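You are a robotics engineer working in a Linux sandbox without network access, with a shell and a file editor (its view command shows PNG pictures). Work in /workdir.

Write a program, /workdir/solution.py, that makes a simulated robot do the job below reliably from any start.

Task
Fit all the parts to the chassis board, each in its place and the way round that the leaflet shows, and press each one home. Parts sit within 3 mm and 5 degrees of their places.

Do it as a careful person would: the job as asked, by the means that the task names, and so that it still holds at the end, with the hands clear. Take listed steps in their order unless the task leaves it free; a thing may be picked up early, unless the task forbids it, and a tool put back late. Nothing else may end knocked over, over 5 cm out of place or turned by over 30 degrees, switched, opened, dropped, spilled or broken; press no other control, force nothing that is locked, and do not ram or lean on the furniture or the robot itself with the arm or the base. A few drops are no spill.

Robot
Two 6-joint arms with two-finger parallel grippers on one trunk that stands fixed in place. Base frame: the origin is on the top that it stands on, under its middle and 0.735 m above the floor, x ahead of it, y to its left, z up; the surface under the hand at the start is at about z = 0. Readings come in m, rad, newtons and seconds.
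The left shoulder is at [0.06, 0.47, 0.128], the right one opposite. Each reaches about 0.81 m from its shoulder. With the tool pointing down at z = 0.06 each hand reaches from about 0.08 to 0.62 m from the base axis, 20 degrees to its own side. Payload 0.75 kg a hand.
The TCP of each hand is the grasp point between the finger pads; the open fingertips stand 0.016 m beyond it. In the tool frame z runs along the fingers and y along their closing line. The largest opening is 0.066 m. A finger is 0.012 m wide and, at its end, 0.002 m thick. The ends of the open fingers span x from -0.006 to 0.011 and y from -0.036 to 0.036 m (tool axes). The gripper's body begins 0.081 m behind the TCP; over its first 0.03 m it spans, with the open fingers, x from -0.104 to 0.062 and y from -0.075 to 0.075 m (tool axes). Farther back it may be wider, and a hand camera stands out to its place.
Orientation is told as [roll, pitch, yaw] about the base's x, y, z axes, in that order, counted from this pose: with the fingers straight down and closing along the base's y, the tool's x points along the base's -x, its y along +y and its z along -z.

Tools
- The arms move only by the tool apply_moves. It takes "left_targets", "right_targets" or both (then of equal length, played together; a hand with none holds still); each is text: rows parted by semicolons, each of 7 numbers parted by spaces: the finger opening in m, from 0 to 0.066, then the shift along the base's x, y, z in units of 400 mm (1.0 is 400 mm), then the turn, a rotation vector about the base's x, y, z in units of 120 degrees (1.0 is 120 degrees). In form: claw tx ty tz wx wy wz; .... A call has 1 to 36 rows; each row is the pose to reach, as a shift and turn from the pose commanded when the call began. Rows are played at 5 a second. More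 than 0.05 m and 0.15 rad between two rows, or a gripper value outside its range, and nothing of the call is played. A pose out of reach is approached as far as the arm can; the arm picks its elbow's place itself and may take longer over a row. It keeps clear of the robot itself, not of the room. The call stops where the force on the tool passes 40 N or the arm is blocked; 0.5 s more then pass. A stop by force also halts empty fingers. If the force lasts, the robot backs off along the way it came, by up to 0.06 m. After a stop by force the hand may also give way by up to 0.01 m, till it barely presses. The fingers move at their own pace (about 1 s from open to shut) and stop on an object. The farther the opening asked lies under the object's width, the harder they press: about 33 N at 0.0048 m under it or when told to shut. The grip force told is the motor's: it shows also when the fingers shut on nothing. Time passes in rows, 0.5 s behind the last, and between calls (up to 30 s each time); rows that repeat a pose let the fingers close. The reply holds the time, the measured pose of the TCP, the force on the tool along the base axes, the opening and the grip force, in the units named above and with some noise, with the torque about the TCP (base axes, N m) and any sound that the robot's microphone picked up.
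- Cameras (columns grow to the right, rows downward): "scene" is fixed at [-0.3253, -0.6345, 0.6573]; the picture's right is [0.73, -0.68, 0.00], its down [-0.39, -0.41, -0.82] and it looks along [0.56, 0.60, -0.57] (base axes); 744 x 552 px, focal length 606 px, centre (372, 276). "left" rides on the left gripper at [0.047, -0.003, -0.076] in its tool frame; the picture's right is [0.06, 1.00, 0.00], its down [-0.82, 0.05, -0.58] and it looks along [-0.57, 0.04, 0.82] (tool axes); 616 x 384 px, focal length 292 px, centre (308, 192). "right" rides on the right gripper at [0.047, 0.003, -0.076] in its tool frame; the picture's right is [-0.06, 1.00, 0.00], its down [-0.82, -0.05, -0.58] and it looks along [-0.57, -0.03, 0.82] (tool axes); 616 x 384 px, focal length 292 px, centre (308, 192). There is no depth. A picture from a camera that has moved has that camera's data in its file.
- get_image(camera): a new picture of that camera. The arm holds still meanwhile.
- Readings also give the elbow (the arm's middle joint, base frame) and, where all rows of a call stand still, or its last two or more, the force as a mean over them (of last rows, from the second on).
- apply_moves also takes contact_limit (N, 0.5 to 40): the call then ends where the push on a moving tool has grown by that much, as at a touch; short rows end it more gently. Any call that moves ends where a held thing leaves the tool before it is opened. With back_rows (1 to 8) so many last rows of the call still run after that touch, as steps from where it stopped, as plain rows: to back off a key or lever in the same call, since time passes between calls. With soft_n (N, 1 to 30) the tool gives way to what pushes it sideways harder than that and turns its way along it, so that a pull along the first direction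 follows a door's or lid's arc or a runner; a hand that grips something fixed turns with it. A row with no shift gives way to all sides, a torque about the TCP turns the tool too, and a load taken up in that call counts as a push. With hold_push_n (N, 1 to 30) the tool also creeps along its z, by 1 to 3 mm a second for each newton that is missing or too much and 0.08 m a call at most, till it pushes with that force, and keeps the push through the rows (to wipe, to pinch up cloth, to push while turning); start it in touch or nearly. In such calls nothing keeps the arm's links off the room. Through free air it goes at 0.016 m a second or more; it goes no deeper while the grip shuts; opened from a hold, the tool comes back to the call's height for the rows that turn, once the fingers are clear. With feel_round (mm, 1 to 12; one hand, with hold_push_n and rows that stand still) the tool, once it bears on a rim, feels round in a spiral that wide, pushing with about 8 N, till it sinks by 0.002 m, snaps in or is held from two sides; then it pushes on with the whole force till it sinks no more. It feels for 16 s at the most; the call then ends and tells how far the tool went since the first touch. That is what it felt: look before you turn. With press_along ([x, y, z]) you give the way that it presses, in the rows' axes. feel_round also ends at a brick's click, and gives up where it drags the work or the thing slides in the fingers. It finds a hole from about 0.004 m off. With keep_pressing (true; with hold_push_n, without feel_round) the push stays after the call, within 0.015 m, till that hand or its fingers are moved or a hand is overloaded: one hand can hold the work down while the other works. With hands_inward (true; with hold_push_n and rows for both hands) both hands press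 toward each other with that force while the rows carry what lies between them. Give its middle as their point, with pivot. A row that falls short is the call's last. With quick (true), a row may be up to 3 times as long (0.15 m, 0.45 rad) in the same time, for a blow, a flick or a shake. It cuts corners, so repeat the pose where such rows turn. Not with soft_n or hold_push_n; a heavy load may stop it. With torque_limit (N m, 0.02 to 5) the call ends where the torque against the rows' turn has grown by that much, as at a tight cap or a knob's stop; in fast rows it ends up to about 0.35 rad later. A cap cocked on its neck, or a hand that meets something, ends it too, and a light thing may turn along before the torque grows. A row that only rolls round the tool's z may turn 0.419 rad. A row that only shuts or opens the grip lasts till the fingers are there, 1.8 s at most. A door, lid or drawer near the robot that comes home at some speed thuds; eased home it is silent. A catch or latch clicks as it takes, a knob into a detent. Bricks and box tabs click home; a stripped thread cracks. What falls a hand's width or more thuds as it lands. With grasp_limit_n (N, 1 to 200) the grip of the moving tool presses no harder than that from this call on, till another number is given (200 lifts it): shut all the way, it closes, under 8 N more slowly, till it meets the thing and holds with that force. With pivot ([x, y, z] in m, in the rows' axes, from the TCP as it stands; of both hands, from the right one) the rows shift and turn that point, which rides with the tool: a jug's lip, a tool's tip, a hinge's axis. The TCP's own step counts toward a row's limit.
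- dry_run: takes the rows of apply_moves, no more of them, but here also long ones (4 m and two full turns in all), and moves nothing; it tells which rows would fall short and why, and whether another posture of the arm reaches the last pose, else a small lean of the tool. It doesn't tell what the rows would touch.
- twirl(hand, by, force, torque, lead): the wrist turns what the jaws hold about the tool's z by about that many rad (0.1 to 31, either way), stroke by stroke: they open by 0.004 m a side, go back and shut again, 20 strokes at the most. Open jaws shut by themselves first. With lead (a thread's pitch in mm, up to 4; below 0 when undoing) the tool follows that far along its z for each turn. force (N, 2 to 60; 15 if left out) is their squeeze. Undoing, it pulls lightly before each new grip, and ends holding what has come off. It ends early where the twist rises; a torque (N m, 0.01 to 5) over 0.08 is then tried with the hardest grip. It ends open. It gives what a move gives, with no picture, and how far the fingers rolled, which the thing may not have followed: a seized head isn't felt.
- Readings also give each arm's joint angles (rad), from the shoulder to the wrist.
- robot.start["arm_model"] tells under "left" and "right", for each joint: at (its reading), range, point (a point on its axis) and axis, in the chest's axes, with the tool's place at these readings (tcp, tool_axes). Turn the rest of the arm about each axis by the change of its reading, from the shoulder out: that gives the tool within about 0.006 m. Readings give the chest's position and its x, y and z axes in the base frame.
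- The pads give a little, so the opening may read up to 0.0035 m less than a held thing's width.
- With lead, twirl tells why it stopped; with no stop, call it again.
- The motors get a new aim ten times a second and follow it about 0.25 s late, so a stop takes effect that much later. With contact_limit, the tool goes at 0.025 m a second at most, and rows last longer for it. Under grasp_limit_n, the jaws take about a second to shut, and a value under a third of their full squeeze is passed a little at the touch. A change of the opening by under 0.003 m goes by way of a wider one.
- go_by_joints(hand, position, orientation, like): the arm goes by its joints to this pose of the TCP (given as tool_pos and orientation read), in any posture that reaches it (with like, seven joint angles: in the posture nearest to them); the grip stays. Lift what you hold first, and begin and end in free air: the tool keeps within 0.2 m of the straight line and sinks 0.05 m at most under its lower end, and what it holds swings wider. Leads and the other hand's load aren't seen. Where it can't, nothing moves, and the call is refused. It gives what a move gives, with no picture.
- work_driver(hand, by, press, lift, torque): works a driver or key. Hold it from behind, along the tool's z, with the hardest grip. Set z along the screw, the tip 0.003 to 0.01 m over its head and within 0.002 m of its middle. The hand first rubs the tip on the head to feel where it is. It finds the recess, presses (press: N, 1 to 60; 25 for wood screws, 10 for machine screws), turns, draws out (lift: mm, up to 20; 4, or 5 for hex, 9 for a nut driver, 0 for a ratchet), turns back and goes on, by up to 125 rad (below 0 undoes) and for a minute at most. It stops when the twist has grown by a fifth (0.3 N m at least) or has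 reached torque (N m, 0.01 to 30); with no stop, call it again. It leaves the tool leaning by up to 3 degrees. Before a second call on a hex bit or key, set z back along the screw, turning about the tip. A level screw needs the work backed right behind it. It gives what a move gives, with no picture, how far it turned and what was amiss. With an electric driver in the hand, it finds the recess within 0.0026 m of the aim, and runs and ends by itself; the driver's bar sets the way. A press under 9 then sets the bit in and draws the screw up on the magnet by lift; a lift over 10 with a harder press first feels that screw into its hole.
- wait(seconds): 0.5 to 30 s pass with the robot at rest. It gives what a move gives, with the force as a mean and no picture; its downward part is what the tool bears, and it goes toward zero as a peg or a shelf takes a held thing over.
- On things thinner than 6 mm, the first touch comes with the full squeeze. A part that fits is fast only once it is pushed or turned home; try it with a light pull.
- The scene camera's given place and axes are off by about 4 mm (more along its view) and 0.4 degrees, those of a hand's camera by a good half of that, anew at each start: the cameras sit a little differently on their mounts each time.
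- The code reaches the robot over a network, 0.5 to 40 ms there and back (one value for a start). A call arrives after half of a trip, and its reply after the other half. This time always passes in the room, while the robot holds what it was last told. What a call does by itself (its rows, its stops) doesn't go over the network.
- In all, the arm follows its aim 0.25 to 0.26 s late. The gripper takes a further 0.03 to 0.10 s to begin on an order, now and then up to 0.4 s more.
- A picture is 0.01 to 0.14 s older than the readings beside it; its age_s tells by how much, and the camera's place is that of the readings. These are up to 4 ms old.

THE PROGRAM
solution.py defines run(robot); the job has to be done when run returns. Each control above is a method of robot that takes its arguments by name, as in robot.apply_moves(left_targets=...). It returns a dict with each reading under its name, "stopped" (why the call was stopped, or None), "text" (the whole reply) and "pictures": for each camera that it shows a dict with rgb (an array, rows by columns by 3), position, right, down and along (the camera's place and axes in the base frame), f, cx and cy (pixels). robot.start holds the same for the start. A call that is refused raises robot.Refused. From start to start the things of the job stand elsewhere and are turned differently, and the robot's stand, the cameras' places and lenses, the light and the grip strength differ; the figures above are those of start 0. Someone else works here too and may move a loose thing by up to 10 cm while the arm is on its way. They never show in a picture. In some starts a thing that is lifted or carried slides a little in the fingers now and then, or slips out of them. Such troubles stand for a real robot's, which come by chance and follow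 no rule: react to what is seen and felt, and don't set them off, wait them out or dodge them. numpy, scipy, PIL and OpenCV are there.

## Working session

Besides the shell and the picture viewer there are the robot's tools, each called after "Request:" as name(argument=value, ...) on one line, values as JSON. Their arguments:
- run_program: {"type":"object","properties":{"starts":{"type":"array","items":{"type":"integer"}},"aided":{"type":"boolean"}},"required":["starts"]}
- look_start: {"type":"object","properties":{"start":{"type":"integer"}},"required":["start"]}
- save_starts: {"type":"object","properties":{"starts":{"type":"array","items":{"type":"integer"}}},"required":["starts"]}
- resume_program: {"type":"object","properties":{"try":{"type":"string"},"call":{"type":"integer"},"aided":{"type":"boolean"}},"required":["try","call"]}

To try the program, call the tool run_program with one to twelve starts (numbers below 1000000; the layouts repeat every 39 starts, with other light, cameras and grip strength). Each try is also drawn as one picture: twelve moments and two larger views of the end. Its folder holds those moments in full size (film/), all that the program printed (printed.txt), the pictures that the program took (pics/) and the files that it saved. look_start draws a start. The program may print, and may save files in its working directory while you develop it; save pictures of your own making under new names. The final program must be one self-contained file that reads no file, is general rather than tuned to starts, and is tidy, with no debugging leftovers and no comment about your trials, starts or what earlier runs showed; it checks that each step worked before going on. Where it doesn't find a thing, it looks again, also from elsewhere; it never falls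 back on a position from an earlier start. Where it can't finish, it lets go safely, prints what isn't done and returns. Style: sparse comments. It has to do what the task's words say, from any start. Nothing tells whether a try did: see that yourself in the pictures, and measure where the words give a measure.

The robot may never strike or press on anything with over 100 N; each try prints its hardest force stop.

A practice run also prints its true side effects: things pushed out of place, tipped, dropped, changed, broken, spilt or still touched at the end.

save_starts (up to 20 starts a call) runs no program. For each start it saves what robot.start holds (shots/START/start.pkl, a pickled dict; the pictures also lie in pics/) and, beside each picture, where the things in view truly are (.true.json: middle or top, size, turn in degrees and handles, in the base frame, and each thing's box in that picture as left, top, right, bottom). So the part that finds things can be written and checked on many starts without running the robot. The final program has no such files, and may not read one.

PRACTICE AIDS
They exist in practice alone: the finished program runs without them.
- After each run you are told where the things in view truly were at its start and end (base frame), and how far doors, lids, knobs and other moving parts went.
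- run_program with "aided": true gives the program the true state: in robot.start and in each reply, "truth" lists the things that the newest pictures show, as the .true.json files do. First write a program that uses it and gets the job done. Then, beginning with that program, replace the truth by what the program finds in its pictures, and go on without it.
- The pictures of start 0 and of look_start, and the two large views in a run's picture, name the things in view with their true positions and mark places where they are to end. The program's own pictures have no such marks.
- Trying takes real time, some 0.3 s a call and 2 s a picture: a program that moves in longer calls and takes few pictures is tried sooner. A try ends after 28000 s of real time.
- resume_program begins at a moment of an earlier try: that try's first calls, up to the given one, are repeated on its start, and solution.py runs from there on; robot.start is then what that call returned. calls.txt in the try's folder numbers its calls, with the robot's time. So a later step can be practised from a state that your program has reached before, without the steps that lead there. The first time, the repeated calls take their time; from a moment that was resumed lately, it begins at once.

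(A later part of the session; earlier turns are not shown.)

```bash
cd /workdir && wc -l src/*.py
```

```text
   156 src/10_geometry.py
    51 src/15_colours.py
   140 src/20_solids.py
    75 src/25_parts.py
    52 src/27_room.py
   161 src/30_views.py
   175 src/35_search.py
    59 src/40_furniture.py
   195 src/50_arm.py
   207 src/55_grips.py
   288 src/60_bench.py
   200 src/65_survey.py
   174 src/70_steps.py
   105 src/75_seating.py
   125 src/80_job.py
  2163 total
```

```bash
cd /workdir && cat src/50_arm.py src/60_bench.py
```

```text
# ---------------------------------------------------------------- an arm

OPEN, EMPTY = 0.066, 0.0003
ERROR_SPREAD = np.r_[[0.015] * 3, [0.04] * 3, [0.003] * 3, [0.008] * 3, 0.0012, 0.0012, 0.004, [0.003] * 3]
FRICTION = np.array([4.7, 11.7, 8.8, 2.5, 2.3, 6.4]) / 1000
LEAD = np.array([-FRICTION, FRICTION])
STIFFNESS = np.array([90, 215, 240, 50, 95, 15])
SOFTNESS = np.array([0, 2.45, 2.65, 9.5, 6, 5]) / 1000


def camera_pose(picture):
    u, _, v = np.linalg.svd(np.array([picture['right'], picture['down'], picture['along']]).T)
    return pose(u @ v, picture['position'])


def adjoint(T):
    R = T[:3, :3]
    return np.block([[R, np.cross(T[:3, 3], R.T).T], [0 * R, R]])


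def fingers(tool, opening):
    return [(model, tool @ shift((0, side * opening / 2, 0))) for side, model in FINGERS.items()]


def hand(tool, opening):
    return fingers(tool, opening) + [(PALM, tool), (CAMERA_BODY, tool)]


@lru_cache(None)
def hand_points(spacing):
    """Points on the shut hand, densest at the fingertips, and the way each goes as it opens."""
    clouds = [(PALM.cloud(max(0.018, 2 * spacing)), 0), (CAMERA_BODY.cloud(2 * spacing), 0)]
    for side, model in FINGERS.items():
        for scale, low, high in ((0.6, -0.008, 1), (1, -0.04, -0.008), (1.6, -1, -0.04)):
            points = model.cloud(scale * spacing)
            clouds.append((points[(points[:, 2] > low) & (points[:, 2] <= high)], side))
    return np.concatenate([c for c, _ in clouds]), np.concatenate([0 * c + (0, side / 2, 0) for c, side in clouds])


def hand_cloud(opening, spacing=0.012):
    points, ways = hand_points(spacing)
    return points + np.minimum(opening, OPEN)[..., None, None] * ways


class Arm:
    """Joint angles are those that the motors read; poses are true ones once the errors are known."""

    def __init__(self, name, start):
        self.name, self.side = name, 1 if name == 'left' else -1
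        self.shoulder = shift((0.06, 0.47 * self.side, 0.128))
        self.errors, self.squint, self.snags = np.zeros(18), pose(), []
        self.read(start)
        self.mount_reading = inv(self.reading) @ camera_pose(start['pictures'][name])
        self.command = pose(DOWN, self.reading[:3, 3] + 0.0085 * UP)
        self.command_known, self.lead = False, LEAD
        self.opening, self.part, self.grip, self.trail = OPEN, None, None, self.q[None]

    def read(self, reply):
        roll, pitch, yaw = reply[self.name + '_orientation']
        self.reading = pose(turn(2, yaw) @ turn(1, pitch) @ turn(0, roll) @ DOWN, reply[self.name + '_tool_pos'])
        self.q = solve_joints(inv(self.shoulder) @ self.reading)
        self.angles = list(reply[self.name + '_joint angles'])
        self.width, self.force = reply[self.name + '_width'], np.array(reply[self.name + '_ft_force'])

    def joints_of_picture(self, picture):
        return solve_joints(inv(self.shoulder) @ camera_pose(picture) @ inv(self.mount_reading))

    @property
    def base(self):
        return self.shoulder @ exp6(self.errors[6:12])

    @property
    def mount(self):
        return self.mount_reading @ exp6(self.errors[12:])

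    @property
    def tool(self):
        return self.tool_at(self.q)

    @property
    def commanded_joints(self):
        return solve_joints(inv(self.shoulder) @ self.command)

    def tool_at(self, q):
        return self.base @ chain(q + self.errors[:6])[2]

    def joints_for(self, tool):
        return solve_joints(inv(self.base) @ tool) - self.errors[:6]

    def joints_to_look(self, eyes, directions, rolls):
        """What is looked at comes a little above the picture's middle, clear of the fingers."""
        return self.joints_for(pose(facing(directions, rolls) @ turn(0, -0.25), eyes) @ inv(self.mount))

    def command_for(self, q, heading):
        """The joint command that leaves the arm at q, against its weight and its joints' friction."""
        return q - SOFTNESS * gravity_torque(q) + (self.lead * [1 - heading, 1 + heading]).mean(0)

    def strain(self, force, point):
        """How far the joints' commands must lie ahead of them to push with this force at this point."""
        axes, points, tool = chain(self.q + self.errors[:6])
        return np.cross(axes, at(tool, point) - points) @ force / STIFFNESS

    def links(self, q):
        axes, points, _ = chain(q + self.errors[:6])
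        poses = []
        for a, b in ((points[..., 0, :], points[..., 2, :]), (points[..., 2, :], points[..., 4, :])):
            y, z = axes[..., 1, :], unit(b - a)
            poses.append(self.base @ pose(np.stack([np.cross(y, z), y, z], -1), a))
        return list(zip(LINKS, poses))

    def load(self):
        return [(self.part, self.tool @ self.grip)] if self.part else []

    def body(self):
        return hand(self.tool, self.width) + self.links(self.q)

    def room(self, q, things):
        """Clearance of hand, load and forearm in each of the postures."""
        cloud = hand_cloud(max(self.width, self.opening))
        if self.part:
            cloud = np.r_[cloud, apply(self.grip, self.part.cloud(0.008))]
        points = apply(self.tool_at(q), cloud)
        (upper, upper_pose), (fore, fore_pose) = self.links(q)
        own = clearance(apply(inv(upper_pose), points), [(upper, pose())])
        snags = [0.1 * norm((q - snag) * (1, 1, 1, 0.5, 0.5, 0.2)) for snag in self.snags]
        return np.min([own, *snags, clearance(np.concatenate([points, apply(fore_pose, fore.cloud(0.04))], -2), things)], 0)

    def route(self, goal, things, margin=0.02):
        """Postures from here to the goal with free straight ways between them, or None."""
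        ends = np.array([self.q, goal])
        tools, tight = self.tool_at(ends), self.room(ends, things) - 0.002

        def free(postures):
            away = abs(postures[:, None] - ends).max(-1)
            return self.room(postures, things) >= np.minimum(margin, (tight + 0.04 * away).min(-1))

        def open_between(a, b):
            return free(np.linspace(a, b, int(abs(a - b) @ (25, 25, 25, 12, 12, 7)) + 3)).all()

        if open_between(*ends):
            self.trail = np.r_[self.trail, ends][-12:]
            return ends
        rng = np.random.default_rng(0)
        lifts = [shift(d * UP) @ tools @ shift(-b * UP) for d in (0, 0.04, 0.1, 0.16) for b in (0, 0.04, 0.1) if d or b]
        strays = ends + rng.normal(size=(200, 2, 6)) * rng.uniform(0.03, 0.2, (200, 2, 1)) * (1, 1, 1, 2, 2, 3)
        strays = np.concatenate([q[free(q)][:20] for q in np.swapaxes(strays, 0, 1)])
        near = np.r_[self.joints_for(np.concatenate(lifts)), strays, self.trail]
        mixed = self.q + (goal - self.q) * rng.uniform(-0.3, 1.3, (150, 6)).clip(0, 1) + rng.normal(0, 0.25, (150, 6))
        nodes = np.r_[near, mixed - rng.random((150, 1)) * (0, 0.7, 0, 0, 0, 0)]
        nodes = np.r_[ends, nodes[(joint_room(nodes) > 0) & free(nodes)]]
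        cost = norm((nodes[:, None] - nodes) * (1, 1, 1, 0.5, 0.5, 0.3)) + 0.1
        cost[0, 1], checked = np.inf, set()
        for _ in range(300):
            before, path = dijkstra(cost, indices=0, return_predecessors=True)[1], [1]
            while path[0] > 0:
                path.insert(0, before[path[0]])
            if path[0] < 0:
                break
            for i, j in zip(path, path[1:]):
                if (i, j) not in checked and not open_between(nodes[i], nodes[j]):
                    cost[i, j] = np.inf
                    cost[:, j] += 0.1
                    cost[i] += 0.1
                    break
                checked.add((i, j))
            else:
                self.trail = np.r_[self.trail, nodes[path]][-12:]
                return nodes[path]
        return None


def calibrate(arms, sightings, chassis):
    """Fits the arms' errors and the chassis' place to sightings: (arm, q, chassis in camera, covariance)."""
    for rounds in range(8):
        A = np.diag(np.r_[ERROR_SPREAD, ERROR_SPREAD, 1, 1, 1] ** -2.0)
        b = -A @ np.r_[arms[0].errors, arms[1].errors, 0, 0, 0]
        for arm, q, seen, covariance in sightings:
            k, to_board = 18 * arms.index(arm), inv(chassis @ shift(PRINT.centre))
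            axes, points, _ = chain(q + arm.errors[:6])
            camera = arm.tool_at(q) @ arm.mount
            J = np.zeros((6, 39))
            J[:, k:k + 6] = adjoint(to_board @ arm.base) @ np.c_[np.cross(points, axes), axes].T
            J[:, k + 6:k + 18] = np.c_[adjoint(to_board @ arm.base), adjoint(to_board @ camera)]
            J[:, 36:] = -adjoint(to_board @ chassis)[:, (0, 1, 5)]
            error = -log6(about(-PRINT.centre, inv(chassis) @ camera @ seen))
            jitter = adjoint(to_board @ camera) * np.repeat([0.00015, 0.0006], 3)
            W = np.linalg.inv(covariance + jitter @ jitter.T)
            W /= 1 + (rounds > 1) * (error @ W @ error) / 20
            A, b = A + J.T @ W @ J, b + J.T @ W @ error
        step = np.linalg.solve(A, b)
        arms[0].errors, arms[1].errors = arms[0].errors + step[:18], arms[1].errors + step[18:36]
        chassis = chassis @ pose(turn(2, step[38]), (*step[36:38], 0))
    return chassis


# ---------------------------------------------------------------- moving and looking

JOINT_STEP = np.array([0.065, 0.07, 0.08, 0.13, 0.12, 0.14])
UNSURVEYED = (Model([box('unknown', (0, 700), 700, (0, 66))]), pose())
UNSEEN = [(Model([solid]), pose()) for solid in (
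    Solid('unknown', [(x, y, z) for y in (-380, 380) for x, z in ((450, 0), (610, 280), (700, 0))]),
    box('unknown', (690, 900), 900, (0, 900)), *[box('unknown', (180, 900), y, (0, 900)) for y in ((550, 900), (-900, -550))])]


class Setback(Exception):
    """A step did not work out."""


class Impasse(Setback):
    """A step did not work out, and would not if it were tried again at once."""


class Bench:
    """The two arms and what is known about the things round them."""

    def __init__(self, robot):
        self.robot, self.rng = robot, np.random.default_rng(1)
        self.arms = [Arm(name, robot.start) for name in ('left', 'right')]
        self.chassis = self.mat = self.leaflet = None
        self.keep_out = [UNSURVEYED]
        self.loose, self.fitted, self.last_seen, self.sounds = {}, [], {}, []
        self.interest, self.board_in_doubt = np.ones(FLOOR.shape[:2]), False
        self.sureness, self.failed_grips = dict.fromkeys(PARTS, 0), {part: [] for part in PARTS}

    def other(self, arm):
        return self.arms[arm is self.arms[0]]

    def furniture(self):
        found = ((CHASSIS, self.chassis), (MAT, self.mat), (LEAFLET, self.leaflet), (TABLE, self.mat))
        return [(model, T) for model, T in found if T is not None] + FIXTURES

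    def bounds(self):
        return [BACK] + (UNSEEN if self.mat is None else [(model, self.mat) for model in BEYOND_TABLE])

    def scenery(self, but=None):
        parts = [(s.part, s.T) for s in self.loose.values()] + [(part, self.chassis @ part.seat) for part in self.fitted]
        return self.furniture() + [(part, T) for part, T in parts if part is not but]

    def obstacles(self, arm, but=None):
        other = self.other(arm)
        return self.scenery(but) + self.keep_out + self.bounds() + other.body() + (other.load() if other.part is not but else [])

    def ground(self, points):
        """The height of the furniture under the points."""
        tops, depth = points.reshape(-1, 3) * (1, 1, 0) + UP, 2
        for model, T in self.furniture():
            for solid in model.solids:
                if solid.material != MATERIALS.index('pocket'):
                    depth = np.minimum(depth, solid.hit(apply(inv(T), tops), -T[2, :3]))
        return 1 - depth.reshape(points.shape[:-1])

    def take_in(self, reply):
        self.sounds.append(str(reply.get('heard')))
        self.board_in_doubt |= 'pop' in self.sounds[-1]
        for arm in self.arms:
            arm.read(reply)

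    def check_loads(self):
        for arm in self.arms:
            if arm.part and arm.width < EMPTY:
                part, arm.part = arm.part, None
                if self.other(arm).part is not part:
                    self.last_seen[part] = at(arm.tool, PAD)
                    raise Setback('it slipped out of the fingers')

    def send(self, arm, commands, **options):
        """Plays joint commands; returns the reason of a stop, if any."""
        poses = list(arm.shoulder @ chain(np.array(commands))[2])
        poses[:1] = straight(arm.command, poses[0], 0.045, 0.145)
        stop = None
        while poses and not stop:
            start, rows = arm.command, []
            while poses and len(rows) < 36 and angle_between(start, poses[0]) < 2:
                arm.command = poses.pop(0)
                spin = Rotation.from_matrix(arm.command[:3, :3] @ start[:3, :3].T).as_rotvec()
                rows.append((arm.opening, *(arm.command - start)[:3, 3] / 0.4, *spin / np.radians(120)))
            text = '; '.join(' '.join(f'{value:.6f}' for value in row) for row in rows)
            reply = self.robot.apply_moves(**{arm.name + '_targets': text}, **options)
            self.take_in(reply)
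            stop = reply['stopped'] or next((key for key in reply if 'out of reach' in key), None)
        if stop:
            arm.command, arm.command_known = arm.reading, False
            self.take_in(self.robot.wait(seconds=1))
        self.check_loads()
        return stop

    def set_opening(self, arm, opening):
        arm.opening = min(opening, OPEN)
        self.send(arm, [arm.commanded_joints])

    def restate(self, arm):
        """Rows count from the commanded pose, so after a stop that is given outright once."""
        q = arm.q - SOFTNESS * gravity_torque(arm.q)
        command = arm.shoulder @ chain(q)[2]
        try:
            reply = self.robot.go_by_joints(
                hand=arm.name, position=command[:3, 3].tolist(), like=arm.angles,
                orientation=Rotation.from_matrix(command[:3, :3] @ DOWN).as_euler('xyz').tolist())
        except self.robot.Refused:
            dbg('go_by_joints refused', sys.exc_info()[1])
            return
        self.take_in(reply)
        arm.command, arm.command_known = command, not reply['stopped']

    def trace(self, arm, tools, strain=0):
        """Leads the tool through the poses; returns the reason of a stop and the way that the joints last went."""
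        postures, mark, heading, commands = arm.joints_for(np.array(tools)), arm.q, np.zeros(6), []
        for q in postures:
            heading = np.clip(heading + (q - mark) / 0.002, -1, 1)
            commands.append(arm.command_for(q, heading) + strain)
            mark = q
        return self.send(arm, commands), heading

    def glide(self, arm, goal, pace=0.006, learn=0.5):
        """Moves the tool straight to the goal; in free air it learns from where the joints stop."""
        stop, heading = self.trace(arm, straight(arm.tool, goal, pace, 0.05))
        if not stop:
            miss = (arm.joints_for(goal) - arm.q).clip(-0.008, 0.008)
            lead = arm.lead + learn * miss * np.array([heading < -0.99, heading > 0.99])
            arm.lead = lead.clip(LEAD - 0.6 * FRICTION - 0.006, LEAD + 0.6 * FRICTION + 0.006)
        return stop

    def relax(self, arm):
        self.send(arm, [arm.command_for(arm.q, np.zeros(6))])

    def settle(self, arm, goal, tolerance, point=PAD):
        """Brings a point of the tool to its goal; gives up where something is in the way."""
        lead, misses = arm.lead, []
        for attempt in range(12):
            if self.glide(arm, goal):
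                break
            misses.append(norm((at(arm.tool, point) - at(goal, point)) * (1, 1, 0.6)))
            if misses[-1] < tolerance * (1 + attempt / 8) and angle_between(arm.tool, goal) < 0.015 * (1 + attempt / 8):
                dbg('settled', attempt + 1, np.array(misses) / MM)
                return True
            if attempt > 1 and min(misses) > 0.002 and misses[-1] > 0.7 * misses[-3]:
                break
        dbg('not settled', np.array(misses) / MM, (at(arm.tool, point) - at(goal, point)) / MM)
        arm.lead = lead
        return False

    def follow(self, arm, postures):
        rows = [arm.commanded_joints]
        for a, b in zip(postures, postures[1:]):
            goal = arm.command_for(b, np.sign(b - a))
            for count in itertools.count(2):
                ramp = np.minimum(np.arange(count) + 1, np.arange(count, 0, -1)).clip(0, 3)
                leg = rows[-1] + np.r_[0, ramp.cumsum() / ramp.sum()][:, None] * (goal - rows[-1])
                tools = chain(leg)[2]
                if ((abs(np.diff(leg, axis=0)) <= JOINT_STEP).all() and angle_between(tools[1:], tools[:-1]).max() < 0.14
                        and norm(np.diff(tools[:, :3, 3], axis=0)).max() < 0.04):
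                    break
            rows += list(leg[1:])
        return self.send(arm, rows[1:] + rows[-1:])

    def travel(self, arm, goal):
        """Takes the arm to the posture; if something unknown stops it, it goes back and keeps off that place."""
        for _ in range(2):
            if not arm.command_known:
                self.restate(arm)
            postures = arm.route(goal, self.obstacles(arm))
            if postures is None:
                dbg('no route', arm.name, arm.q, goal)
                return False
            if not self.follow(arm, postures):
                return True
            arm.snags.append(arm.q)
            legs = norm(postures[:-1] - arm.q) + norm(postures[1:] - arm.q) - norm(np.diff(postures, axis=0))
            self.follow(arm, [arm.q, postures[legs.argmin()]])
        return False

    def reach(self, arm, goal):
        if self.travel(arm, goal):
            return
        for each in (arm,) if self.other(arm).part else (self.other(arm), arm):
            if self.park(each) and self.travel(arm, goal):
                return
        raise Setback('there is no free way for the arm')

    def park(self, arm):
        goal = arm.joints_for(pose(DOWN, (0.29, 0.36 * arm.side, 0.2)))
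        return abs(goal - arm.q)[:5].max() < 0.05 or self.travel(arm, np.r_[goal[:5], arm.q[5].clip(-2, 2)])

    def make_room(self, arm, postures):
        other = self.other(arm)
        if arm.room(np.array(postures), other.body() + other.load()).min() < 0.02:
            self.park(other)

    def stand_off(self, arm, tool, direction):
        """The nearest pose in that direction from which the hand can travel."""
        tools = shift(np.arange(0.03, 0.11, 0.01)[:, None] * direction) @ tool
        postures = arm.joints_for(tools)
        room = arm.room(postures, self.obstacles(arm)).clip(-1, 0.022)
        return tools[np.argmax(room - np.cumsum((joint_room(postures) < 0) | (room < -0.003)))]

    def shoot(self, arm, squint=pose()):
        picture = self.robot.get_image(camera=arm.name)['pictures'][arm.name]
        arm.q = arm.joints_of_picture(picture)
        return Shot(np.asarray(picture['rgb']), arm, arm.q, arm.width, self.other(arm).body(), squint)

    def free_choices(self, arm, postures, costs, margin, count, things=None):
        """Indices of the cheapest postures that leave the margin to the things."""
        order = np.flatnonzero(joint_room(postures) > 0.04)
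        order, found = order[np.argsort(costs[order])], []
        for k in range(0, len(order), 150):
            batch = order[k:k + 150]
            found += list(batch[arm.room(postures[batch], things or self.obstacles(arm)) > margin])
            if len(found) >= count:
                break
        return np.array(found[:count], int)

    def aim(self, arm, target, distance, preference, size=0.02):
        """Brings the camera to a free place with a clear sight of the target, from a preferred direction."""
        lines = unit(self.rng.normal(size=(12000, 3)))
        lines = lines[lines[:, 2] > 0.3]
        far = self.rng.uniform(1, 1.7, len(lines))
        eyes = target + lines * (far * distance)[:, None]
        q = arm.joints_to_look(eyes, -lines, self.rng.uniform(0, 2 * np.pi, len(lines)))
        cost = 0.015 * abs((q - arm.q) / JOINT_STEP).max(1) + far - preference(lines)
        order = self.free_choices(arm, q, cost, 0.02, 200)
        spots = target + size * np.r_[EYE, -EYE[:2], [0 * UP]] * 0.6
        eyes = np.repeat(eyes[order], len(spots), 0)
        rays = np.tile(spots, (len(order), 1)) - eyes
        hidden = np.zeros(len(eyes), bool)
        for model, T in self.scenery() + self.other(arm).body():
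            if not isinstance(model, Part) or norm(at(T, model.centre) - target) > 0.008:
                for solid in model.solids:
                    hidden |= solid.hit(apply(inv(T), eyes), rays @ T[:3, :3]) < 1
        best = order[np.argsort(cost[order] + 1.5 * hidden.reshape(-1, len(spots)).mean(1))[:4]]
        return any(self.travel(arm, q[k]) for k in best)


class Shot:
    def __init__(self, rgb, arm, q, width, others, squint):
        self.rgb, self.arm, self.q, self.width, self.others, self.squint = rgb, arm, q, width, others, squint

    @property
    def camera(self):
        return self.arm.tool_at(self.q) @ self.arm.mount @ self.squint

    def view(self, things, slack=0.3 * MM):
        return View(self.rgb, self.camera, things + self.others + fingers(self.arm.tool_at(self.q), self.width), slack)


def find_bearings(bench):
    """Calibrates both arms on the board and finds chassis, mat and leaflet."""
    shots, sightings = [], []
    for arm in bench.arms:
        bench.park(bench.other(arm))
        taken = []
        for attempt in range(26):
            centre = np.array((0.33, 0.04 * arm.side, BOARD_HEIGHT)) if bench.chassis is None else bench.chassis[:3, 3]
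            n, sure = 1500, min(len(taken), 4) / 4
            lines = unit(UP + bench.rng.uniform(-1, 1, (n, 3)) * (1, 1, 0) * (0.3 + 0.5 * sure))
            eyes = centre + bench.rng.uniform(-0.03, 0.03, (n, 3)) + lines * bench.rng.uniform(0.28 - 0.09 * sure, 0.3, (n, 1))
            q = arm.joints_to_look(eyes, -lines, bench.rng.uniform(0, 2 * np.pi, n))
            q = q[joint_room(q) > 0.05]
            q = q[arm.room(q, bench.obstacles(arm)) > 0.024]
            novelty = np.min([norm((q - old) * (3, 3, 3, 1, 1.5, 0.5)) for old in taken], 0) if taken else 0
            if not bench.travel(arm, q[np.argmax(novelty - 0.02 * abs((q - arm.q) / JOINT_STEP).max(1))]):
                continue
            shots.append(bench.shoot(arm))
            view = shots[-1].view([], 1e-6)
            found = find_chassis(view, bench.chassis if len(taken) > 2 else None)
            if found:
                taken.append(arm.q)
                sightings.append((arm, arm.q, inv(view.camera) @ found[0], found[1]))
                if bench.chassis is None:
                    bench.chassis = level(found[0], BOARD_HEIGHT)
                bench.chassis = calibrate(bench.arms, sightings, bench.chassis)
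                if len(taken) == 11:
                    break
        if len(taken) < 6:
            raise Setback('the chassis board is not to be seen')
    bench.mat = find_mat([shot.view(bench.furniture()) for shot in shots])
    bench.leaflet = find_leaflet(bench.mat, [shot.view(bench.furniture()) for shot in shots])
    bench.keep_out = []


def level(T, height):
    return pose(turn(2, np.arctan2(T[1, 0], T[0, 0])), (*T[:2, 3], height))
```

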